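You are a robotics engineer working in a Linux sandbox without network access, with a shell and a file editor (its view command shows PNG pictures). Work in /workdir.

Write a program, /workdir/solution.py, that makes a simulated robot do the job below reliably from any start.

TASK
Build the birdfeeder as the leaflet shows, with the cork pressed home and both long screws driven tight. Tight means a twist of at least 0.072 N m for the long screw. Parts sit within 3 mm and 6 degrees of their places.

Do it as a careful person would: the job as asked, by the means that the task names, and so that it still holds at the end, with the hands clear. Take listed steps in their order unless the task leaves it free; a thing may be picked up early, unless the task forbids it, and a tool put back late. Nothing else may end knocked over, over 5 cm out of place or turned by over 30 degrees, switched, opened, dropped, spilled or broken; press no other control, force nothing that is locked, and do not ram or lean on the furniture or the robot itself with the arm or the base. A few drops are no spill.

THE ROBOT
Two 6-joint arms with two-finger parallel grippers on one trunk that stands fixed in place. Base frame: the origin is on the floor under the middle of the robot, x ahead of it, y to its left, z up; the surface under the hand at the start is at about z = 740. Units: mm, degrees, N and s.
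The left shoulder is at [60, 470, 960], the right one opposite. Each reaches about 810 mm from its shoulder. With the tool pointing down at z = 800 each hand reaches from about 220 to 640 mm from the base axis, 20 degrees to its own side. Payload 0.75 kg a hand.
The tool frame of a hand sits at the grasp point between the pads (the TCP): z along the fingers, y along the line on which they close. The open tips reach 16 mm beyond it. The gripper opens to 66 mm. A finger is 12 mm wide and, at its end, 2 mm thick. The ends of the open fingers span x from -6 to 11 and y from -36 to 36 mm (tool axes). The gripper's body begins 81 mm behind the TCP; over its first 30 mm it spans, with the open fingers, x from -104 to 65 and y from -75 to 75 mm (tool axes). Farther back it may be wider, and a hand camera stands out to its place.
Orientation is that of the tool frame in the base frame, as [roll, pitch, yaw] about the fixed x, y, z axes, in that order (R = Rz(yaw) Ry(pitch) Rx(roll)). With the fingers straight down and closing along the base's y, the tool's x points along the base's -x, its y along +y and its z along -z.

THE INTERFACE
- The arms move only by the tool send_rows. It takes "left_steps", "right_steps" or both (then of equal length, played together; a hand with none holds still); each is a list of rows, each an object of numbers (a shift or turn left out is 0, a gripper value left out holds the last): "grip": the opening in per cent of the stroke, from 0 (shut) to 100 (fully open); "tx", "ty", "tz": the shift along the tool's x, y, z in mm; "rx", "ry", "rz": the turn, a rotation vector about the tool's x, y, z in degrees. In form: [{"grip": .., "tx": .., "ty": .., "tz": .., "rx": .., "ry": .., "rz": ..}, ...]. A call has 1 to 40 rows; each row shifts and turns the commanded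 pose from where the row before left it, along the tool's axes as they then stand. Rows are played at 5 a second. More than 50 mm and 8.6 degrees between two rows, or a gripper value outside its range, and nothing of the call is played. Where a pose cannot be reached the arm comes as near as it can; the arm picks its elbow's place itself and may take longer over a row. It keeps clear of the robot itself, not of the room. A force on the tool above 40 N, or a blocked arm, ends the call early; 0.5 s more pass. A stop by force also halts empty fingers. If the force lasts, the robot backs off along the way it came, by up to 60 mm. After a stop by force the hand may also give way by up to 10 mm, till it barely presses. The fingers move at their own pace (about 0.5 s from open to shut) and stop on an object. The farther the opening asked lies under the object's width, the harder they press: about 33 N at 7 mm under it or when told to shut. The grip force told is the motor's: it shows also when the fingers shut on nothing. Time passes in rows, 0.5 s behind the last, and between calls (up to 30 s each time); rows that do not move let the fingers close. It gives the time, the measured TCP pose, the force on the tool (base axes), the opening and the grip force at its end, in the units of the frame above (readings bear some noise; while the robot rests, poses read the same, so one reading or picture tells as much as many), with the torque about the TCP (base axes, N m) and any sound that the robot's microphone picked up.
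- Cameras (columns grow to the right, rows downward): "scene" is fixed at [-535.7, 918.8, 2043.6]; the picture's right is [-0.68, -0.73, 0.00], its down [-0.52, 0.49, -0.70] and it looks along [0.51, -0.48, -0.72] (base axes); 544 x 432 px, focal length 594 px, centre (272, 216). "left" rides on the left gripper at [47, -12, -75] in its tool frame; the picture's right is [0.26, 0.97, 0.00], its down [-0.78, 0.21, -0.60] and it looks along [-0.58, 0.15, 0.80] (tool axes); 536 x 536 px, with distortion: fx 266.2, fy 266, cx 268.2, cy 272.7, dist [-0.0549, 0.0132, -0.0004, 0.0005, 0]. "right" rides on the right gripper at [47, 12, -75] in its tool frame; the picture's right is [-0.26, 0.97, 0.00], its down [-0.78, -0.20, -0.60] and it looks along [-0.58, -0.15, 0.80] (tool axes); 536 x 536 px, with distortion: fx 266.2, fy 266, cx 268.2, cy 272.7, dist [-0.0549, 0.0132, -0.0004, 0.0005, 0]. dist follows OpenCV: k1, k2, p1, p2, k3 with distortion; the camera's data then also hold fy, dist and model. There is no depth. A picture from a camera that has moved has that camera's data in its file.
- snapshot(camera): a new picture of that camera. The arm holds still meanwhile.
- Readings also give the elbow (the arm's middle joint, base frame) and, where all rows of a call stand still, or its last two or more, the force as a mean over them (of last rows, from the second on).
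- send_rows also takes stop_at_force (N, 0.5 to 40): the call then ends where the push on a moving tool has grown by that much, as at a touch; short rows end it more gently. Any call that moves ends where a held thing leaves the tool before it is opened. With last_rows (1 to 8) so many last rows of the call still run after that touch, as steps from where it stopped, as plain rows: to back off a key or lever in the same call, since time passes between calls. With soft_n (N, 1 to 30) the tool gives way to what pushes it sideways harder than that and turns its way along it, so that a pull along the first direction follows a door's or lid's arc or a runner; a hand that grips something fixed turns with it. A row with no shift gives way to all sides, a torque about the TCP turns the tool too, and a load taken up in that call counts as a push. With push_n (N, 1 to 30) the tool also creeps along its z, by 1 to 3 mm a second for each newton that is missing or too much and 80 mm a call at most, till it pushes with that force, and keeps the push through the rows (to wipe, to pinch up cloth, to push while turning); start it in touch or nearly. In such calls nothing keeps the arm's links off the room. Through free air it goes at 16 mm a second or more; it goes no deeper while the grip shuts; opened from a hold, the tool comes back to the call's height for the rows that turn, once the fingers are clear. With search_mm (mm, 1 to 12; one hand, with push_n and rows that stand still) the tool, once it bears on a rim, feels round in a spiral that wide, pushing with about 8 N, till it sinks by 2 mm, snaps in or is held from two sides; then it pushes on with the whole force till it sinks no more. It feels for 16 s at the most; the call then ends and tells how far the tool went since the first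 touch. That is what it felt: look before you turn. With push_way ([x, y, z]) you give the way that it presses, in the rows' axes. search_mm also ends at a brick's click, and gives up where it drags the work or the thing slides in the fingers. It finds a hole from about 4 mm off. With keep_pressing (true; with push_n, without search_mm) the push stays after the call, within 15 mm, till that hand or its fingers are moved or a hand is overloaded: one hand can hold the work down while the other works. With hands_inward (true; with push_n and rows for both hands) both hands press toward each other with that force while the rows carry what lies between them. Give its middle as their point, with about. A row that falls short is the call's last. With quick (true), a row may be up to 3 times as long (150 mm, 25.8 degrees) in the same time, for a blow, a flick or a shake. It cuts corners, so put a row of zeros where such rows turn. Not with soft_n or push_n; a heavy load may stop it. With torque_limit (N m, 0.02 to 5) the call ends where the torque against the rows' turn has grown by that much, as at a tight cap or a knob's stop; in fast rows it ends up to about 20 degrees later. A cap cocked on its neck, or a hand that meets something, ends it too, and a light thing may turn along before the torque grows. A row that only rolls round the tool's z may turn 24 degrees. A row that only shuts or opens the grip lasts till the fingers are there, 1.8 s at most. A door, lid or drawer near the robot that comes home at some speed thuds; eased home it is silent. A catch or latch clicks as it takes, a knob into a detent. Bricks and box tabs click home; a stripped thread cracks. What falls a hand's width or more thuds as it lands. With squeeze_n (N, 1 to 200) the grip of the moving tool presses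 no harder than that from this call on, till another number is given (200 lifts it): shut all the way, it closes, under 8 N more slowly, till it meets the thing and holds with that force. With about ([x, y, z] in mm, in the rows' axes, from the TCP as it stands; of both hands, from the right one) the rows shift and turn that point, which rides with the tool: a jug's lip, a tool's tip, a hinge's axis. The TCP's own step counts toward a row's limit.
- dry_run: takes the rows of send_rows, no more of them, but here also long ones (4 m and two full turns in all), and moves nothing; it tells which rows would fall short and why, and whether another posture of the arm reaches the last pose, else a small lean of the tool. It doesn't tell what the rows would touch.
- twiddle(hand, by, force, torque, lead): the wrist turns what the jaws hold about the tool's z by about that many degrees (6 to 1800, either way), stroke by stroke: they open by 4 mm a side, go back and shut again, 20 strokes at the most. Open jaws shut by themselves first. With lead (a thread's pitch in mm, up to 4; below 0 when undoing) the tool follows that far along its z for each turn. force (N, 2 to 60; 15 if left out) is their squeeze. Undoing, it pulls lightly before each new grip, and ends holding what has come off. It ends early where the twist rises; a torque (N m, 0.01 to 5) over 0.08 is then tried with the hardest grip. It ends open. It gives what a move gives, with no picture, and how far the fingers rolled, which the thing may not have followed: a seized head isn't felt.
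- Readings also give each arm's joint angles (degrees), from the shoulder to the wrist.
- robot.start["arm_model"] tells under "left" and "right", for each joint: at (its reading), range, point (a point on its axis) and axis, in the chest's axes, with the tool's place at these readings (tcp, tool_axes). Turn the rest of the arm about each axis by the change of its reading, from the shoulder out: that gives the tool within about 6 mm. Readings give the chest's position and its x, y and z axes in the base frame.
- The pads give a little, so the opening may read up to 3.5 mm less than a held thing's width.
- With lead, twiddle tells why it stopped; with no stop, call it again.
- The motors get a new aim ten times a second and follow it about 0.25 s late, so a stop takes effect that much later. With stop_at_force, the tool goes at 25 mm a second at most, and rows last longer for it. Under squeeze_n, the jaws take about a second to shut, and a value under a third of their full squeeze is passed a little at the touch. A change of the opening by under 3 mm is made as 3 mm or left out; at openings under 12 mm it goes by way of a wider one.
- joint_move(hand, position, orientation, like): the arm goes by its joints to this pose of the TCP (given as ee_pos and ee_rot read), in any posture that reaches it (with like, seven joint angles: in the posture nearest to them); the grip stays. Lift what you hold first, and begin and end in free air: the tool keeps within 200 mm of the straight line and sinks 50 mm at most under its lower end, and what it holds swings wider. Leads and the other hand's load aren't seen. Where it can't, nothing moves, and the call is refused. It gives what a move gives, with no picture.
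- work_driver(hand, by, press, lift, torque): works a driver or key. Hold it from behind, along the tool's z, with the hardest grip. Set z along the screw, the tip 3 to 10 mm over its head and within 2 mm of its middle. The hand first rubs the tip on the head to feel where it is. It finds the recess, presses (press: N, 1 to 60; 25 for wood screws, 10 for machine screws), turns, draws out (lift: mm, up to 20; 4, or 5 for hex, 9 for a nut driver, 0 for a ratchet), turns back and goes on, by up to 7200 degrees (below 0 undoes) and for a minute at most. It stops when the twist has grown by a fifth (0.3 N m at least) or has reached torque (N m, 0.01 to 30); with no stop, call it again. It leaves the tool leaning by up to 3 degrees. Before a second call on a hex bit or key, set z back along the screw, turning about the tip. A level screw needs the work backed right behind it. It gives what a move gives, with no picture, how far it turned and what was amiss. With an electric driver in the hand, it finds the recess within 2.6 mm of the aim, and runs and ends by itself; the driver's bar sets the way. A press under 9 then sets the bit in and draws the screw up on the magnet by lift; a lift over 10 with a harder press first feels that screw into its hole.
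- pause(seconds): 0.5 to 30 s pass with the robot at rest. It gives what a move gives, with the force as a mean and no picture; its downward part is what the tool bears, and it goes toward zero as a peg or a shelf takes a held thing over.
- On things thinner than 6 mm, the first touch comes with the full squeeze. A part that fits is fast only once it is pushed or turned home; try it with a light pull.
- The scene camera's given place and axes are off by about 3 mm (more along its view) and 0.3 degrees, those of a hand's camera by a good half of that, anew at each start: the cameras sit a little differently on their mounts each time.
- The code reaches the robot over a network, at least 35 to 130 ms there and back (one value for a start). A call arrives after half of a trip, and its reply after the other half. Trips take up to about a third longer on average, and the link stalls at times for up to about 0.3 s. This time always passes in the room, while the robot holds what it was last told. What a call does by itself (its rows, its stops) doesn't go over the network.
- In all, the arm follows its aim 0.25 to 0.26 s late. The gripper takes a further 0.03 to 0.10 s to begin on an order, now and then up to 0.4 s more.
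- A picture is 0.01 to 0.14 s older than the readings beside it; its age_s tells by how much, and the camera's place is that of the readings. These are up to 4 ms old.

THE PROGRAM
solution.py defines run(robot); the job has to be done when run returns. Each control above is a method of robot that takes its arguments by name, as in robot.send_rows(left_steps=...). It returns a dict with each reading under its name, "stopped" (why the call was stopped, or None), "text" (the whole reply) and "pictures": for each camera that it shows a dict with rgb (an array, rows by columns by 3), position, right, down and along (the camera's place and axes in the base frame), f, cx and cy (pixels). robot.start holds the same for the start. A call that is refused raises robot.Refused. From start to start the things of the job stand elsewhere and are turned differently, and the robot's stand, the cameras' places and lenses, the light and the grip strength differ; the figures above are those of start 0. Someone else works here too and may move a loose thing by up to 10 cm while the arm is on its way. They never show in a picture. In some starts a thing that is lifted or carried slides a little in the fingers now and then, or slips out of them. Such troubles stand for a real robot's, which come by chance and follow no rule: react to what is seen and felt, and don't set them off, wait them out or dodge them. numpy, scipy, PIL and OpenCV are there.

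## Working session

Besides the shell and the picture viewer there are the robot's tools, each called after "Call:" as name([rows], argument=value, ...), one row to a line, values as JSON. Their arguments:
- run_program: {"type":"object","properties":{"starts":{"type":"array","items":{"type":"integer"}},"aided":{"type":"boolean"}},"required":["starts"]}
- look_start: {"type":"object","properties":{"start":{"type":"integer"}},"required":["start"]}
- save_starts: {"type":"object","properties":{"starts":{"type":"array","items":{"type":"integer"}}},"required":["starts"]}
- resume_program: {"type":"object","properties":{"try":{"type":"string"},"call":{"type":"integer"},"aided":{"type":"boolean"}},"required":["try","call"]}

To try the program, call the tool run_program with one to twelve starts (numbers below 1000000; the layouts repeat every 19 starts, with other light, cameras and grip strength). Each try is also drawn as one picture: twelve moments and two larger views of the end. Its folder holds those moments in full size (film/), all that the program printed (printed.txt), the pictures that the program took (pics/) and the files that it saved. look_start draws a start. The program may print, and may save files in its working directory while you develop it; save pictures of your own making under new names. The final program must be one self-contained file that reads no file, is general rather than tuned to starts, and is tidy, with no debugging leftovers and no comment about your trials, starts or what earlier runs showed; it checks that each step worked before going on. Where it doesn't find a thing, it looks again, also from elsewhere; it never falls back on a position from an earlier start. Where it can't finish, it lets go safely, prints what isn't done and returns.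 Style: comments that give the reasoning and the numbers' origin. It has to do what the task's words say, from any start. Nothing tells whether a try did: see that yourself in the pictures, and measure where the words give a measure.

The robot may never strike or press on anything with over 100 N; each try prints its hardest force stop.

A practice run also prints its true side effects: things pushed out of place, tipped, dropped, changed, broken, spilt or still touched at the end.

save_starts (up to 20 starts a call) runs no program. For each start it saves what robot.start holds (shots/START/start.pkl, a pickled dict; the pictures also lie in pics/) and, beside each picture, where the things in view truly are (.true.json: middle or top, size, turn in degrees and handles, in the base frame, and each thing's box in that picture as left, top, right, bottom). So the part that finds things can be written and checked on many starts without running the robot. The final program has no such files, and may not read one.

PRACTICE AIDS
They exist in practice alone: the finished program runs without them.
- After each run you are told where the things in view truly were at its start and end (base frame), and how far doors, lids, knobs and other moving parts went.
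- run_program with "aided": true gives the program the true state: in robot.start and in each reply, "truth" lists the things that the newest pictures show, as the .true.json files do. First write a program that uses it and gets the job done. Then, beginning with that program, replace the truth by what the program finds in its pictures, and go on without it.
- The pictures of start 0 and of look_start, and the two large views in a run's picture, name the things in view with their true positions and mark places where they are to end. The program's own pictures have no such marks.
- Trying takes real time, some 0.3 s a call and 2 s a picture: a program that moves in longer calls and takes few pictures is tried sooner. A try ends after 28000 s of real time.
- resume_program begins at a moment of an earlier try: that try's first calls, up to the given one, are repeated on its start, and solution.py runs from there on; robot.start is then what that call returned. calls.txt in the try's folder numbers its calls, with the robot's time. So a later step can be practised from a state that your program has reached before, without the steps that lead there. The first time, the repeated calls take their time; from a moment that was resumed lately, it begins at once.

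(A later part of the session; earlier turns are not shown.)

```bash
cd /workdir && cat src/k_plan.py src/l_moves.py
```

```text
# ----------------------------------------------------------------------------
# Plans: which hand takes a thing by which grasp, so that it can also put it in its place.
# ----------------------------------------------------------------------------
HOVER = 22.0   # mm over the entry at which a carried part is first measured
LOOK = 55.0    # mm farther back than just clear, from where a thing is first looked at


class Grasp:
    """T: the tool in the thing's frame as the fingers close; they meet it at the point, `beyond` mm behind
    their ends. held: the same once the pads have squared a flat thing up. size: its width there.
    depth: how far the fingers must draw back to be clear of it."""

    def __init__(self, point, yaw, pitch, roll, size, opening, depth, cost=0.0, beyond=0.0, round_=False):
        contact = TIP - beyond * EZ
        self.T, self.held = (pose(point, axes) @ pose(-contact)
                             for axes in (facing(yaw, pitch, roll), facing(yaw, pitch, roll * round_)))
        self.contact, self.size, self.opening, self.depth = contact, size, opening, depth / math.cos(pitch * DEG)
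        self.cost = cost + (pitch / 28) ** 2 + (roll / (16 if round_ else 6)) ** 2
        self.rough = abs(roll) > 10 and not round_


@functools.lru_cache(None)
def grasps(kind):
    """The fingers' ends are 10 mm wide, so a pitched hand is raised by 5 mm times the pitch's sine."""
    def both(*values):
        return sorted({s * value for value in values for s in SIGNS})

    def sin(degrees):
        return abs(math.sin(degrees * DEG))

    each, around = itertools.product, range(0, 360, 30)
    if kind is BASE:
        walls = [((x, s * 71), 0) for x in (-45, 0, 45) for s in SIGNS] + [((s * 106, y), 90) for y in (-30, 30) for s in SIGNS]
        return [Grasp((*at, 18.5 + 5 * sin(pitch)), yaw + flip, pitch, 0, 8, 22, 18)
                for (at, yaw), flip, pitch in each(walls, (0, 180), both(0, 15, 30))]
    if kind is WEDGE:
        return [Grasp((0, 0, max(6.3, 1.5 + 27.5 * sin(roll)) + 5 * sin(pitch)), yaw, pitch, roll, 40, 52, 34)
                for yaw, pitch, roll in each((0, 180), both(0, 10, 20, 30, 40), both(0, 4, 8, 18, 26, 32))]
    if kind is PERCH:
        # The lower finger must stay off the table, which leaves less of it beyond the perch's axis.
        return [Grasp((0, 0, 0), yaw, pitch, roll, 12, opening, 18, round_=True,
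                      beyond=min(3.5, 5.3 - (opening / 2 + 1.5) * sin(roll) - 5 * sin(pitch)))
                for yaw, pitch, roll in each((0, 180), both(0, 12, 24), both(0, 8, 16, 24)) for opening in [24 - abs(roll) / 4]]
    if kind is GABLE:
        return [Grasp((0, 0, 76), yaw, pitch, roll, 18, 36, 33)
                for yaw, pitch, roll in each((90, 270), both(0, 10, 20, 30), both(0, 5))]
    if kind is PANE:
        return [Grasp((0, 0, 50), yaw, pitch, 0, 3, 20, 27) for yaw, pitch in each((0, 180), both(0, 15, 30))]
    if kind is ROOF:
        return [Grasp((0, 0, 32 + 5 * sin(pitch)), yaw, pitch, roll, 44, 58, 19)
                for yaw, pitch, roll in each((0, 180), both(0, 12, 24, 34), both(0, 4))]
    if kind is CORK:
        return [Grasp((0, 0, 13.5 + 5 * sin(pitch)), yaw, pitch, 0, 34, 50, 19)
                for yaw, pitch in each(around, both(0, 12, 24, 36))]
    if kind is HANGER:
        # By the ring's faces; or by its rim, which lets the hand lean across the hanger.
        return ([Grasp((0, 0, 39.5 + 5 * sin(pitch)), yaw, pitch, 0, 4.8, 22, 31)
                 for yaw, pitch in each((0, 180), both(0, 12, 24, 36, 45))]
                + [Grasp((0, 0, 49.7), yaw, pitch, 0, 25, 40, 28, cost=3, beyond=7)
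                   for yaw, pitch in each((90, 270), both(12, 24, 36, 45))])
    if kind is SCREW:
        # From the side, under the head, so that the pads hold the shaft itself.
        return [Grasp((0, 0, 108), yaw, pitch, 0, 4, 24, 22, cost=-2, beyond=7) for yaw, pitch in each(around, both(40, 55))]
    # The driver, by its pads and with the TCP on its axis, as work_driver asks.
    return [Grasp((0, TIP[0] * s, 142 - TIP[2]), 90 * s, 0, 0, 42, 64, 90) for s in SIGNS]


def likenesses(kind):
    """The turns of a thing that make no difference to it."""
    if kind is PERCH:
        return [pose(axes=turn(EZ, yaw) @ turn(EX, roll)) for yaw in (0, 180) for roll in range(-32, 33, 8)]
    return [flat(0, 0, 0, yaw) for yaw in range(0, 360, max(kind.symmetry, 30))]


class Goal:
    """Where a thing is let go: `short` mm over the pose T, after it has come down by `entry`.
    seat: that place in the base's frame, if it is one of the feeder's."""

    def __init__(self, T, entry, seat=None, likeness=np.eye(4), short=0.0, cost=0.0):
        self.T, self.entry, self.seat, self.likeness, self.short, self.cost = T, entry, seat, likeness, short, cost


def strain(hand, T):
    """A cost for a stretched arm, which sags, and for a wrist near straight or far rolled, which swings."""
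    span = np.linalg.norm(T[:3, 3] - WRIST * T[:3, 2] - hand.shoulder)
    q = hand.joints_for(T) if span < REACH + 15 else None
    if q is None:
        return math.inf
    return (max(span - 550, 0) / 30) ** 2 + (max(30 - q[4], 0) / 12) ** 2 + (max(abs(q[3]) - 60, 0) / 30) ** 2


class Planner:
    """For one hand, in the room as it is; the other arm will make way."""

    def __init__(self, bench, hand, thing):
        self.hand, self.thing, self.memory = hand, thing, {}
        self.before, self.after = bench.space(hand, postures=[]), bench.space(hand, [thing], postures=[])

    def crowding(self, space, legs):
        """legs: (tool pose or None, opening, load)."""
        cost = 0.0
        for T, width, load in legs:
            q = None if T is None else self.hand.joints_for(T)
            cost += math.inf if q is None else space.crowding(q, width, load)
            if cost == math.inf:
                break
        return cost

    def taking(self, grasp):
        if grasp not in self.memory:
            hand, T = self.hand, self.thing.pose() @ grasp.T
            self.memory[grasp] = self.crowding(self.before, (
                (T, grasp.opening, ()), (hand.standoff(T, grasp.depth), grasp.opening, ()),
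                (hand.standoff(T, grasp.depth + LOOK), OPENING, ())))
            self.memory[grasp] += self.crowding(self.after, [(shifted(T, self.thing.kind.lift * EZ), grasp.size, ())])
        return self.memory[grasp]

    def placing(self, grasp, held, goal):
        T = shifted(goal.T @ held, goal.short * EZ)
        key = (np.rint(T[:3] * (20, 20, 20, 1)) + 0.0).tobytes()
        if key not in self.memory:
            opening, load = min(grasp.opening, grasp.size + 10), [(self.thing.shape, inv(held))]
            self.memory[key] = self.crowding(self.after, (
                (T, opening, ()), (shifted(goal.T @ held, (goal.entry + HOVER) * EZ), grasp.size, load),
                (self.hand.standoff(T, grasp.depth + 10), opening, ())))
        return self.memory[key]


def plan(bench, thing, goals, limit=40.0):
    """The hand, grasp and goal of least cost, or None. A thing that is held already keeps its grasp."""
    options, holder = [], thing.parent if thing.parent in bench.hands else None
    for hand in [holder] if holder else bench.hands:
        planner = Planner(bench, hand, thing)
        for grasp in [hand.grasp] if holder else grasps(thing.kind):
            held = inv(thing.T) if holder else grasp.held
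            cost = 0 if holder else grasp.cost + strain(hand, thing.pose() @ grasp.T)
            for goal in goals if cost < limit else ():
                if goal.seat is None or not grasp.rough:
                    hover = shifted(goal.T @ held, (goal.entry + HOVER) * EZ)
                    options.append((cost + goal.cost + strain(hand, hover), planner, grasp, held, goal))
    best = None
    for cost, planner, grasp, held, goal in sorted(options, key=lambda option: option[0]):
        if cost >= limit:
            break
        cost += 0 if holder else planner.taking(grasp)
        if cost < limit:
            cost += planner.placing(grasp, held, goal)
        if cost < limit:
            best, limit = (planner.hand, grasp, goal), cost
    if best: note('plan', thing.kind.name, best[0].name, 'cost', float(limit), 'grasp', tw(inv(DOWN_T) @ best[1].T)[3:], 'goal', best[2].T[:3, 3], yaw_of(best[2].T), best[2].short)  # DEV
    return best


def watch_points(bench, hand, thing, T, anchor, postures):
    """Joint angles, best first, from which the other hand's camera shows the held thing, then at the pose T,
    against the anchor that it goes into; the holding hand will take up the postures."""
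    watcher = bench.other(hand)
    space = bench.space(watcher, postures=postures)
    tool = T @ inv(thing.T)
    others = [(t.shape, t.pose()) for t in bench.things
              if t is not thing and t is not anchor and np.linalg.norm((t.pose() - T)[:2, 3]) < 280]
    subjects = [(thing.shape, T), (anchor.shape, anchor.pose())]
    corners = apply(T, thing.shape.corners)
    foot = corners[corners[:, 2] < corners[:, 2].min() + 7]
    moves = np.vstack([np.c_[np.eye(3), -skew(point)] * [[1], [1], [0.5]] for point in foot]) / math.sqrt(len(foot))

    def information(point, gripper):
        back, doubt = inv(point.pose()), 0
        for (shape, at), other in zip(subjects, subjects[::-1]):
            rows = point.visible(shape, back @ at, [(s, back @ To) for s, To in others + gripper + [other]], stride=3)
            weight = np.diag(spread(5, 5) ** -2.0)
            if len(rows) > 3:
                edges = Edges(point.lens, rows, back @ at, 3 * shape.step)
                weight = weight + edges.J.T @ (edges.weights(0.4)[:, None] * edges.J)
            doubt = doubt + adjoint(at) @ np.linalg.inv(weight) @ adjoint(at).T
        return np.linalg.inv(doubt)

    own = information(Viewpoint(hand, postures[0], hand.width), [])
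    point, camera = Viewpoint(watcher, watcher.q, OPENING), watcher.camera_on_hand()
    # The picture is freest some 12 degrees above its middle.
    sight = camera[:3, :3] @ (0, -math.sin(12 * DEG), math.cos(12 * DEG))
    candidates = [watcher.q] + [
        watcher.joints_for(pose(foot.mean(0) + 10 * EZ, facing(yaw, pitch)) @ pose(-distance * sight - camera[:3, 3]), margin=8)
        for yaw, pitch, distance in itertools.product(range(0, 360, 30), (15, 33, 50), (180, 250))]
    rated = []
    for point.q in candidates:
        if point.q is not None and point.q[4] > 15 and space.room(point.q, OPENING, enough=30) >= 30:
            doubt = moves @ np.linalg.inv(own + information(point, [(hand.gripper(), tool)])) @ moves.T
            effort = 1 + np.abs(point.q - watcher.q).max() / 1000 + 0.15 * (point.q is not watcher.q)
            rated.append(((math.sqrt(np.trace(doubt)) + 0.15) * effort, point.q))
    note('watch', 'own %.2f' % math.sqrt(np.trace(moves @ np.linalg.inv(own) @ moves.T)), 'with', np.sort([r[0] for r in rated])[:3])  # DEV
    return [q for _, q in sorted(rated, key=lambda rating: rating[0])]


# ----------------------------------------------------------------------------
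# Handling: taking a thing, carrying it, setting it in and letting go, each step checked by eye.
# ----------------------------------------------------------------------------
def offset(T, wanted):
    """How a pose lies against the wanted one: the shift in the room's axes, and the turn in degrees."""
    return T[:3, 3] - wanted[:3, 3], to_twist(T @ inv(wanted))[3:] / DEG


def misfit(shape, T, wanted):
    """The largest shift of the shape's lowest corners, along each of the room's axes."""
    corners = apply(wanted, shape.corners)
    foot = corners[:, 2] < corners[:, 2].min() + 7
    return np.abs(apply(T, shape.corners[foot]) - corners[foot]).max(0)


class Handling:
    def __init__(self, robot):
        self.bench = Bench(robot)
        self.survey = Survey(self.bench)
        self.belief, self.base = self.bench.belief, None

    def upset(self, thing):
        """The covariance of what may have befallen a thing unnoticed: a slide in the fingers, a tilt in its
        seat, a nudge on the table."""
        if thing.parent in self.bench.hands:
            return scatter_about(inv(thing.T) @ pose(thing.parent.grasp.contact), spread((3, 0.3, 3), (1.5, 5, 1.5)))
        return np.diag(np.square(lying(thing.kind, 6, 4) if thing.parent is None else spread(2.5, 2)))

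    def look(self, hand, *things):
        """One picture. Each thing's supports are measured first; tells whether the last thing was seen."""
        view, done = self.bench.snap(hand), {}

        def measure(thing):
            if thing not in done:
                if isinstance(thing.parent, Thing):
                    measure(thing.parent)
                done[thing] = self.bench.measure(view, thing, self.upset(thing))
            return done[thing]

        return [measure(thing) for thing in things][-1]

    def settle(self, hand, target, tolerance, tries=3):
        """Small moves till the fingers' ends are within the tolerance of where target() has them."""
        for _ in range(tries):
            error = np.linalg.norm(apply(hand.pose(), TIP) - apply(target(), TIP))
            note('  settle', error)  # DEV
            if error < tolerance:
                return
            hand.go(target(), SLOW)

    def reach_for(self, hand, thing, grasp):
        """Brings the open fingers round the thing. False if it was not where the plan had it."""
        planned = thing.pose() @ grasp.T

        def target():
            return thing.pose() @ grasp.T

        def still_there():
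            if not self.look(hand, thing):
                thing.lost = True
            shift, turned = offset(target(), planned)
            return not thing.lost and np.linalg.norm(shift) < 14 and np.linalg.norm(turned) < 9

        postures = [hand.joints_for(T) for T in (hand.standoff(planned, grasp.depth + LOOK), planned)]
        self.bench.make_way(hand, postures)
        self.bench.travel(hand, postures[0], OPENING)
        if not still_there():
            return False
        hand.go(hand.standoff(target(), grasp.depth), width=grasp.opening)
        if not still_there():
            return False
        self.settle(hand, lambda: hand.standoff(target(), grasp.depth), 2.0)
        hand.go(target(), STEADY / 2)
        self.settle(hand, target, 1.2, 2)
        return True

    def close_on(self, hand, thing, grasp):
        """The pads centre the thing and square it up; they read up to 3.5 mm less than its width."""
        width = hand.open_to(0)
        note('grip', thing.kind.name, width, tw(inv(grasp.T) @ inv(thing.pose()) @ hand.pose()))  # DEV
        if not max(grasp.size - (12 if grasp.rough else 4.5), 0.6) < width < grasp.size + 3:
            hand.open_to(grasp.opening)
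            thing.lost = True
            raise Trouble(f'the grasp missed the {thing.kind.name}')
        contact = grasp.held @ pose(grasp.contact)
        thing.pass_to(hand, scatter_about(contact, spread((0.4, 3, 0.4), (6, 0.7, 4))))
        squared = adjoint(inv(contact))
        self.belief.learn(hand, thing, inv(grasp.held), squared.T @ np.diag(spread((30, 0.2, 30), (0.7, 30, 0.4)) ** -2.0) @ squared)
        hand.held, hand.grasp, thing.seat = thing, grasp, None

    def take(self, hand, thing, grasp):
        if self.reach_for(hand, thing, grasp):
            self.close_on(hand, thing, grasp)
            hand.go(shifted(hand.pose(), thing.kind.lift * EZ), STEADY / 2, free=False)
            self.look(hand, thing)

    def let_go(self, hand, parent, deviations):
        """The aim is first taken back to where the hand is, or it would spring forward as it opens."""
        thing, grasp = hand.held, hand.grasp
        hand.play([hand.links(hand.q + hand.lag(hand.q, 0))[0]])
        thing.pass_to(parent, deviations)
        hand.held = None
        hand.open_to(min(grasp.opening, grasp.size + 10))
        start = hand.pose()
        backs = [hand.standoff(start, grasp.depth + more) for more in (10, 25, 45)]
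        hand.go(next((back for back in reversed(backs) if back is not None), None))
        hand.open_to(OPENING)

    def set_down(self, hand, goal):
        """Puts the held thing on the table."""
        thing = hand.held
        postures = [hand.joints_for(shifted(goal.T, height * EZ) @ inv(thing.T)) for height in (HOVER, 0)]
        self.bench.make_way(hand, postures)
        self.bench.travel(hand, postures[0])
        self.look(hand, thing)
        hand.go(shifted(goal.T, -1.5 * EZ) @ inv(thing.T), STEADY / 2, free=False)
        self.let_go(hand, None, spread(1, 1))
        T = thing.pose()
        thing.put(None, flat(*T[:2, 3], TABLE, yaw_of(T)) @ thing.kind.rests[0], lying(thing.kind, 3, 3))
        thing.lost = not self.look(hand, thing)

    def anchors(self, kind):
        """What a part has to agree with: the gables carry panes and roof, the roof the cork, and the screws
        must pass the holes of all."""
        kinds = {PANE: [GABLE], ROOF: [GABLE], CORK: [ROOF], HANGER: [GABLE, ROOF], SCREW: [ROOF, HANGER]}.get(kind, [])
        return [thing for thing in self.bench.things if thing.kind in kinds and thing.seat is not None]

    def feeder(self, kind):
        """The base's pose as that kind's anchors have it: through their mean places for the two screws."""
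        anchors = self.anchors(kind)
        if not anchors:
            return self.base.pose()
        ends = [np.mean([apply(a.pose() @ inv(a.seat), (s * GABLE_X, 0, RIDGE - 18)) for a in anchors
                         if s * a.seat[0, 3] >= 0], 0) for s in SIGNS]
        return flat(*np.mean(ends, 0)[:2], self.base.pose()[2, 3], heading(ends[1] - ends[0]))

    def insert(self, hand, goal):
        """Brings the held part over its seat, aligns it by both hands' cameras and lowers it."""
        bench, thing, watcher = self.bench, hand.held, self.bench.other(hand)
        kind, anchors = thing.kind, self.anchors(thing.kind)

        def place(height):
            return shifted(self.feeder(kind) @ goal.seat @ goal.likeness, height * EZ)

        def tool(height):
            return place(height) @ inv(thing.T)

        def observe():
            seen = [self.look(eye, self.base, *anchors, thing) for eye in eyes]
            note('  off', *offset(thing.pose(), place(0)), 'sd', sds(self.belief.doubt(self.base, thing)))  # DEV
            if not any(seen):
                raise Trouble(f'the {kind.name} does not show in the hand')

        poses = tool(goal.entry + HOVER), tool(goal.short), hand.standoff(tool(goal.short), hand.grasp.depth + 45)
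        postures = [None if T is None else hand.joints_for(T) for T in poses]
        bench.make_way(hand, postures)
        bench.travel(hand, postures[0])
        nearest = min(anchors, key=lambda a: np.linalg.norm((a.pose() - place(0))[:3, 3]), default=self.base)
        points = watch_points(bench, hand, thing, place(goal.entry + 3), nearest, [q for q in postures if q is not None])
        eyes = [hand, watcher] if bench.visit(watcher, points[:8]) else [hand]
        observe()
        hand.go(tool(goal.entry + 3), STEADY / 2)
        observe()
        self.lower(hand, goal, place, tool, observe)
        return eyes

    def lower(self, hand, goal, place, tool, observe):
        thing = hand.held

        def height():
            return offset(thing.pose(), place(0))[0][2]

        inside = max(goal.entry - 6, goal.short)
        for attempt in range(4):
            for _ in range(3):
                miss = misfit(thing.shape, thing.pose(), place(height()))
                note('  miss', miss)  # DEV
                if miss[:2].max() < 0.45:
                    break
                hand.go(tool(goal.entry + 2.5), SLOW)
            hand.go(tool(inside), SLOW, free=False)
            note('  inside', *offset(thing.pose(), place(inside)))  # DEV
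            if height() > inside + 2.5:
                self.wiggle(hand, tool(inside), 1.2 + 0.5 * attempt)
                note('  wiggled', *offset(thing.pose(), place(inside)))  # DEV
            if height() < inside + 2.5:
                hand.go(tool(goal.short - 2.5 * (goal.short == 0)), SLOW if inside < 10 else STEADY / 2, free=False)
                self.belief.loosen(self.base.block, lying(BASE, 0.5, 0.3) * (1, 1, 0, 0, 0, 1))
                observe()
                if misfit(thing.shape, thing.pose(), place(min(height(), goal.short)))[2] < 1.5 + goal.short / 5:
                    return
            hand.go(shifted(hand.pose(), (goal.entry + 3 - height()) * EZ), SLOW, free=False)
            observe()
        raise Trouble(f'the {thing.kind.name} does not go in')

    def wiggle(self, hand, centre, radius):
        """Two small circles, the second wider, while the arm's spring presses the part on the rim."""
        turns = np.linspace(0, 4 * math.pi, 25)
        poses = [shifted(centre, radius * a / (4 * math.pi) * 1.5 * np.array([math.cos(a), math.sin(a), 0])) for a in turns] + [centre]
        path = [hand.joints_for(T, 1.0) for T in poses]
        if all(q is not None for q in path):
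            hand.follow(path, 1.5, free=False)

    def seat(self, hand, goal):
        """Sets the held part in, lets go, and looks whether it sits."""
        thing = hand.held
        eyes = self.insert(hand, goal)
        self.let_go(hand, self.base, spread(0.6, 0.5))
        wanted = goal.seat @ goal.likeness
        seen = [self.look(eye, thing) for eye in eyes]
        miss = misfit(thing.shape, thing.T, wanted)
        note('seated?', thing.kind.name, miss, tw(inv(wanted) @ thing.T))  # DEV
        if not any(seen):
            thing.lost = True
        elif miss.max() < 2:
            thing.seat = wanted
```

```bash
cd /workdir && cat src/m_job.py dev/harness.py dev/lib.py dev/wrap.py dev/sol.py dev/replay.py
```

```text
# ----------------------------------------------------------------------------
# The job.
# ----------------------------------------------------------------------------
# The base is where neither arm reaches all of it, so it is drawn near, with its ridge across the
# robot's front: there the left arm reaches both gables' seats and the right arm the roof's.
SITE = np.array([338.0, 30.0])
FOOTPRINT = Shape([box(-110, 110, -107.3, 107.3, 0, 28, False)], step=8)


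class Job(Handling):
    def loose(self):
        return [t for t in self.bench.things if t.parent is None and t.kind in SEATS]

    def seats(self, kind, feeder=None):
        feeder = self.feeder(kind) if feeder is None else feeder
        taken = [t.seat for t in self.bench.of(kind) if t.seat is not None]
        free = [seat for seat in SEATS[kind] if all(np.linalg.norm((seat - other)[:3, 3]) > 10 for other in taken)]
        shorts = (22, 30, 40, 52) if kind is SCREW else (0,)
        return [Goal(feeder @ seat @ likeness, kind.entry, seat, likeness, short, short / 20)
                for seat in free for likeness in likenesses(kind) for short in shorts]

    def spots(self, thing, way=()):
        """Free places on the table, off the base's way, from which a hand can later take the thing to its seat."""
        kind, at = thing.kind, thing.pose()[:2, 3]
        seats, onward = self.seats(kind, way[-1] if way else None), []
        for hand, grasp in itertools.product(self.bench.hands, grasps(kind)):
            cost = grasp.cost + min(strain(hand, shifted(seat.T @ grasp.held, (seat.entry + HOVER) * EZ)) for seat in seats)
            if cost < 8 and not grasp.rough:
                onward.append((cost, hand, grasp))
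        onward = sorted(onward, key=lambda option: option[0])[:40]
        solids = self.bench.solids([thing]) + [(FOOTPRINT, T) for T in way]
        grid = [np.array([x, y]) for x in range(265, 581, 35) for y in range(-440, 521, 40)]
        goals = []
        for xy, yaw in itertools.product(grid, range(0, kind.symmetry, 45)):
            T = flat(*xy, TABLE, yaw) @ kind.rests[0]
            if all(gap(thing.shape, T, *solid, 25) >= 25 for solid in solids):
                later = min((cost + strain(hand, T @ grasp.T) for cost, hand, grasp in onward), default=0)
                goals.append(Goal(T, 0, cost=later + np.linalg.norm(xy - at) / 200 + (max(310 - xy[0], 0) / 40) ** 2))
        goals.sort(key=lambda goal: goal.cost)
        return [Goal(goal.T @ likeness, 0, cost=goal.cost) for goal in goals[:120] for likeness in likenesses(kind)]

    def recover(self):
        """After trouble: notes what has left the fingers, and draws the hands back from what they touch."""
        for hand in self.bench.hands:
            thing = hand.held
            if thing and hand.width < max(hand.grasp.size - (12 if hand.grasp.rough else 4.5), 0.6):
                thing.pass_to(None, spread(10, 10))
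                thing.lost, hand.held = True, None
            if self.bench.space(hand, postures=[]).room(hand.q, hand.width, hand.load()) < 10:
                hand.go(shifted(hand.pose(), 30 * EZ) if hand.held else hand.standoff(hand.pose(), 40), free=False)

    def persist(self, what, done, step, tries=8):
        """Repeats a step, which goes on from however things then stand, till done() holds."""
        for _ in range(tries):
            if done():
                return
            checkpoint(self, what)  # DEV
            try:
                step()
            except Trouble as trouble:
                print(f'{what}: {trouble}')
                note('TROUBLE', what, trouble)  # DEV
                self.recover()
        if not done():
            raise Trouble(f'gave up on {what}')

    def move(self, thing, goals):
        """Takes the thing, if it is not held yet, to one of the goals; False if no grasp serves for any."""
        chosen = plan(self.bench, thing, goals)
        if chosen:
            hand, grasp, goal = chosen
            if hand.held is None:
                self.take(hand, thing, grasp)
            if hand.held is thing:
                (self.set_down if goal.seat is None else self.seat)(hand, goal)
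        return bool(chosen)

    def fit(self, kind):
        """Seats one more part of the kind; one that no grasp takes there directly goes by way of the table."""
        waiting = [t for t in self.bench.of(kind) if t.seat is None]
        thing = min(waiting, key=lambda t: -t.pose()[0, 3])

        def step():
            if thing.lost:
                self.survey.find_again(thing)
            if not self.move(thing, self.seats(kind)) and not self.move(thing, self.spots(thing)):
                raise Trouble('it is out of reach')

        self.persist(f'the {kind.name}', lambda: thing.seat is not None, step)

    def ways(self):
        """Ways for the base to a site, as (cost, poses, loose things in the way); the cheapest is returned."""
        start, loose = self.base.pose(), self.loose()
        fixed = self.bench.solids(loose + [t for t in self.bench.things if self.base in (t, t.parent)])
        margins = [min(6, gap(FOOTPRINT, start, *solid) - 1) for solid in fixed]
        nearest = wrap(-90 - yaw_of(start), 180)
        options = []
        for dx, dy, turned, bend, (begin, end) in itertools.product(
                (-10, 0, 10, 25), range(-50, 31, 10), [nearest] + [nearest - math.copysign(180, nearest)] * (abs(nearest) > 50),
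                ((0, 0), (0, -40), (0, 40), (-50, 0)), ((0, 1), (0, 0.5), (0.5, 1))[:3 if abs(nearest) > 15 else 1]):
            cost = (dx / 12) ** 2 + (dy / 20) ** 2 + abs(turned) / 60 + np.abs(bend).sum() / 80 + 0.3 * (end - begin < 1)
            options.append((cost, SITE + (dx, dy), turned, np.array(bend), begin, end))
        best = (math.inf, None, None)
        for cost, site, turned, bend, begin, end in sorted(options, key=lambda option: option[0]):
            if cost >= best[0]:
                break
            way = [flat(*start[:2, 3] + t * (site - start[:2, 3]) + 4 * t * (1 - t) * bend, TABLE,
                        yaw_of(start) + turned * np.clip((t - begin) / (end - begin), 0, 1)) for t in np.linspace(0, 1, 15)[1:]]
            onward = [shifted(way[-1], -by * EY) for by in (70, 140)]
            if all(gap(FOOTPRINT, T, *solid, 6) >= margin for T in way[::-1] + onward for solid, margin in zip(fixed, margins)):
                blocking = [t for t in loose if any(gap(FOOTPRINT, T, t.shape, t.pose(), 12) < 12 for T in way)]
                cost += sum(1 if t.kind is WEDGE else 4 for t in blocking)
                if cost < best[0]:
                    best = (cost, way, blocking)
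        if best[1] is None:
            raise Trouble('there is no free way for the base')
        note('way', best[0], best[1][-1][:2, 3], [t.kind.name for t in best[2]])  # DEV
        return best[1:]

    def drag(self, way):
        """Takes the base by a wall and slides it as far along the way as one grasp allows."""
        aboard = [t for t in self.bench.things if self.base in (t, t.parent)]
        options = []
        for hand in self.bench.hands:
            planner, space = Planner(self.bench, hand, self.base), self.bench.space(hand, aboard, postures=[])
            for grasp in grasps(BASE):
                strains = [strain(hand, T @ grasp.T) for T in [self.base.pose()] + way]
                joints = [hand.joints_for(T @ grasp.T) for T in [self.base.pose()] + way]
                count = next((k for k, q in enumerate(joints) if q is None or k and np.abs(q - joints[k - 1]).max() > 40), len(joints)) - 1
                if count > 0:
                    # Pulled off its line of travel, the base twists in the fingers.
                    lever = np.cross(unit(way[-1][:3, 3] - self.base.pose()[:3, 3]), self.base.pose()[:3, :3] @ grasp.T[:3, 3])[2]
                    cost = grasp.cost + max(strains[:count + 1]) + (lever / 50) ** 2 + (len(way) - count) + 8 * (count < len(way))
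                    options.append((cost, planner, space, grasp, count))
        best, least = None, math.inf
        for cost, planner, space, grasp, count in sorted(options, key=lambda option: option[0]):
            if cost < least:
                last = way[count - 1] @ grasp.T
                cost += planner.taking(grasp) + planner.crowding(
                    space, [(T @ grasp.T, grasp.opening, ()) for T in way[count - 1::-3]]
                    + [(planner.hand.standoff(last, grasp.depth + 10), grasp.opening, ())])
            if cost < least:
                best, least = (planner.hand, grasp, count), cost
        if best is None:
            raise Trouble('the base is out of reach')
        hand, grasp, count = best
        note('drag', hand.name, least, grasp.T[:3, 3], count)  # DEV
        if hand is not None:
            self.bench.make_way(hand, [hand.joints_for(T @ grasp.T) for T in way[count - 1::-3]])
        if self.reach_for(hand, self.base, grasp):
            self.close_on(hand, self.base, grasp)
            hand.held = None
            try:
                path = [hand.joints_for(T @ inv(self.base.T), 1.0) for T in way[:count]]
                hand.follow([q for q in path if q is not None], STEADY, free=False)
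            finally:
                hand.held = self.base
                self.let_go(hand, None, spread(1, 1))
                T = self.base.pose()
                self.base.put(None, flat(*T[:2, 3], TABLE, yaw_of(T)), lying(BASE, 4, 3))
            self.base.lost = not self.look(hand, self.base)
            note('dragged', self.base.T[:3, 3], yaw_of(self.base.T))  # DEV

    def base_near(self):
        T = self.base.pose()
        dx, dy = T[:2, 3] - SITE
        return not self.base.lost and -18 < dx < 32 and -58 < dy < 38 and abs(wrap(yaw_of(T) + 90, 180)) < 7

    def bring_base(self):
        def step():
            if self.base.lost:
                self.survey.find_again(self.base)
            for thing in self.bench.things:
                if thing.lost:
                    self.survey.find_again(thing)
            way, blocking = self.ways()
            blocking = [hand.held for hand in self.bench.hands if hand.held] + sorted(blocking, key=lambda t: t.kind is not WEDGE)
            if not blocking:
                self.drag(way)
            elif not (blocking[0].kind is WEDGE and self.move(blocking[0], self.seats(WEDGE))):
                if not self.move(blocking[0], self.spots(blocking[0], way)):
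                    raise Trouble(f'the {blocking[0].kind.name} is in the way and out of reach')

        self.persist('the base', self.base_near, step, 14)

    def build(self):
        if self.base is None:  # DEV
            self.survey.take_stock()
        self.base = self.survey.base
        if not any(t.seat is not None and t.kind is not WEDGE for t in self.bench.things):  # DEV
            self.bring_base()
        for kind in SEATS:
            while any(t.seat is None for t in self.bench.of(kind)):
                self.fit(kind)
"dev only: runs the job with logging and checkpoints; tmp/resume.txt names a checkpoint to go on from"
import sys, os, pickle, time, traceback, json
sys.path.insert(0,'/workdir/dev')
import sol, wrap as W
import numpy as np
def consts():
    C={}
    for n,v in vars(sol).items():
        if isinstance(v,sol.Kind): C[n]=v; C[n+'.shape']=v.shape
    return C
class Pk(pickle.Pickler):
    def __init__(s,f,robot): super().__init__(f); s.ids={id(v):n for n,v in consts().items()}; s.ids[id(robot)]='robot'
    def persistent_id(s,o): return s.ids.get(id(o))
class Un(pickle.Unpickler):
    def __init__(s,f,robot): super().__init__(f); s.C=dict(consts(),robot=robot)
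    def persistent_load(s,n): return s.C[n]
def save(job,what):
    r=job.bench.robot; sol.note('=====',what); views=job.survey.views; job.survey.views=[]
    shapes=[h.shapes for h in job.bench.hands]
    for h in job.bench.hands: h.shapes={}
    with open(f'ck{r.n}.pk','wb') as f: Pk(f,r).dump(job)
    for h,s in zip(job.bench.hands,shapes): h.shapes=s
    job.survey.views=views
    stop=cfg().get('stop')
    if stop and stop in what: raise Stop
class Stop(BaseException): pass
def cfg():
    try: return json.load(open('/workdir/tmp/cfg.json'))
    except Exception: return {}
def restore(path,robot):
    with open(path,'rb') as f: return Un(f,robot).load()
def run(robot,main=None):
    robot=W.Log(robot); sol.CLOCK[0]=robot; sol.NOTEF[0]=open('notes.txt','w'); sol.CHECK[0]=save; sol.FITF[0]=open('fits.pk','wb'); t0=time.time(); c0=time.process_time()
    ck=cfg().get('resume')
    if ck and robot.start['t']>0:
        job=restore('/workdir/runs/'+ck,robot); robot.n=int(ck.split('ck')[-1][:-3])
    else: job=sol.Job(robot)
    try: (main or (lambda j: j.run() if hasattr(j,'run') else j.build()))(job)
    except Stop: print('stopped by cfg')
    except Exception: print(traceback.format_exc()[-900:])
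    print('calls',robot.n,'sim %.0f real %.0f cpu %.0f'%(robot.last['t'],time.time()-t0,time.process_time()-c0))
import os
os.environ.setdefault('OMP_NUM_THREADS','1'); os.environ.setdefault('OPENBLAS_NUM_THREADS','1')
import glob, pickle, time, sys
for _f in sorted(glob.glob('/workdir/src/*.py')):
    exec(compile(open(_f).read(), _f, 'exec'))
np.set_printoptions(precision=2, suppress=True, linewidth=170)
cv2.setNumThreads(1)
def overlay(view, items, scale=2, rot=True, label=''):
    "items: (shape, T in camera frame, screens, colour)"
    im=np.clip(view.image,0,255).astype(np.uint8)[:,:,::-1]
    im=cv2.resize(im,None,fx=scale,fy=scale,interpolation=cv2.INTER_CUBIC)
    for shape,T,screens,col in items:
        rows=view.visible(shape,T,screens)
        if len(rows):
            for u,v in (view.lens.project(apply(T,rows[:,:3]))+.5)*scale-.5:
                im[min(int(round(v)),im.shape[0]-1),min(int(round(u)),im.shape[1]-1)]=col
    if rot: im=im[::-1,::-1].copy()
    cv2.putText(im,label,(3,14),0,0.5,(0,255,255),1)
    return im
def sheet(ims,cols,out):
    ims=list(ims)
    H=max(i.shape[0] for i in ims);W=max(i.shape[1] for i in ims)
    ims=[cv2.copyMakeBorder(i,0,H-i.shape[0],0,W-i.shape[1],0) for i in ims]
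    while len(ims)%cols: ims.append(ims[0]*0)
    cv2.imwrite(out,np.vstack([np.hstack(ims[i:i+cols]) for i in range(0,len(ims),cols)]))
def tw(T):
    t=to_twist(T); return np.r_[t[:3],t[3:]/DEG]
def sds(P):
    t=np.sqrt(np.diag(P)); return np.r_[t[:3],t[3:]/DEG]
def scatter(sets,label='',W=300,H=240):
    im=np.full((H,W,3),255,np.uint8); X=np.concatenate([s[0] for s in sets]); Y=np.concatenate([s[1] for s in sets])
    x0,x1,y0,y1=X.min(),X.max()+1e-6,Y.min(),Y.max()+1e-6
    for x,y,c in sets:
        for a,b in zip(x,y): cv2.circle(im,(int(5+(a-x0)/(x1-x0)*(W-10)),int(H-5-(b-y0)/(y1-y0)*(H-25))),2,c,-1)
    cv2.putText(im,'%s x%.2f..%.2f y%.2f..%.2f'%(label,x0,x1,y0,y1),(2,12),0,.4,(0,0,0)); cv2.rectangle(im,(0,0),(W-1,H-1),(150,150,150)); return im

NOTEF=[None]; CLOCK=[None]
def note(*a):
    c=CLOCK[0]
    line=('%3d %4.0f '%(c.n,c.last['t']) if c else '')+' '.join(np.array2string(x,precision=1 if np.abs(x).max()>20 else 2,separator=' ').replace('  ',' ') if isinstance(x,np.ndarray) else '%.2f'%x if isinstance(x,float) else str(x) for x in a)
    if NOTEF[0]: NOTEF[0].write(line+'\n'); NOTEF[0].flush()
    else: print(line)
DOWN_T=pose(axes=DOWN)
CHECK=[None]
def checkpoint(job,what):
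    if CHECK[0]: CHECK[0](job,what)
FITF=[None]
def record(*a):
    if FITF[0]: pickle.dump((CLOCK[0].n,)+a,FITF[0]); FITF[0].flush()
"dev only: logs every call; pictures as png"
import pickle, time, cv2, numpy as np
def _pack(r):
    r=dict(r)
    if r.get('pictures'):
        r['pictures']={c:dict(p,rgb=cv2.imencode('.png',np.asarray(p['rgb']),[cv2.IMWRITE_PNG_COMPRESSION,1])[1].tobytes()) for c,p in r['pictures'].items()}
    return r
def unpack(r):
    r=dict(r)
    if r.get('pictures'):
        r['pictures']={c:dict(p,rgb=cv2.imdecode(np.frombuffer(p['rgb'],np.uint8),1)) for c,p in r['pictures'].items()}
    return r
class Log:
    def __init__(s,robot):
        s.robot=robot; s.Refused=robot.Refused; s.start=robot.start; s.f=open('log.pk','wb'); s.n=0; s.last=robot.start; s.real=0; s.t0=time.time()
        pickle.dump(('start',{},_pack(robot.start)),s.f)
    def __getattr__(s,n):
        def f(**k):
            t=time.time(); s.n+=1
            try: r=getattr(s.robot,n)(**k)
            except s.Refused as e:
                pickle.dump((n,k,{'refused':str(e)}),s.f); s.f.flush(); raise
            s.real+=time.time()-t
            pickle.dump((n,k,_pack(r)),s.f); s.f.flush()
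            if 'left_ee_pos' in r: s.last=r
            return r
        return f
def load(run):
    L=[]
    with open(run+'/log.pk','rb') as f:
        while True:
            try: L.append(pickle.load(f))
            except EOFError: return L
class Replay:
    class Refused(Exception): pass
    class End(BaseException): pass
    def __init__(s,run,until=None): s.L=load(run); s.start=unpack(s.L[0][2]); s.n=0; s.until=until or len(s.L)-1; s.last=s.start
    def __getattr__(s,n):
        def f(**k):
            if s.n>=s.until or s.L[s.n+1][0]!=n: raise s.End(f'{s.n} wanted {n}')
            s.n+=1; r=s.L[s.n][2]
            if 'refused' in r: raise s.Refused(r['refused'])
            if 'left_ee_pos' in r: s.last=r
            return unpack(r)
        return f
exec(open('/workdir/dev/lib.py').read())
"python dev/replay.py RUN [until] [ckN]: replays a logged run offline, writes notes2.txt and fits.pk"
import sys,glob,os; sys.path.insert(0,'/workdir/dev')
import harness, sol, wrap as W
run=glob.glob('/workdir/runs/'+sys.argv[1]+'*')[0]; os.chdir(run)
r=W.Replay(run,int(sys.argv[2]) if len(sys.argv)>2 else None); sol.CLOCK[0]=r; sol.NOTEF[0]=open('notes2.txt','w'); sol.FITF[0]=open('fits.pk','wb')
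if len(sys.argv)>3: job=harness.restore(f'ck{sys.argv[3]}.pk',r); r.n=int(sys.argv[3])
else: job=sol.Job(r)
try: job.build()
except r.End as e: print('end',e)
```

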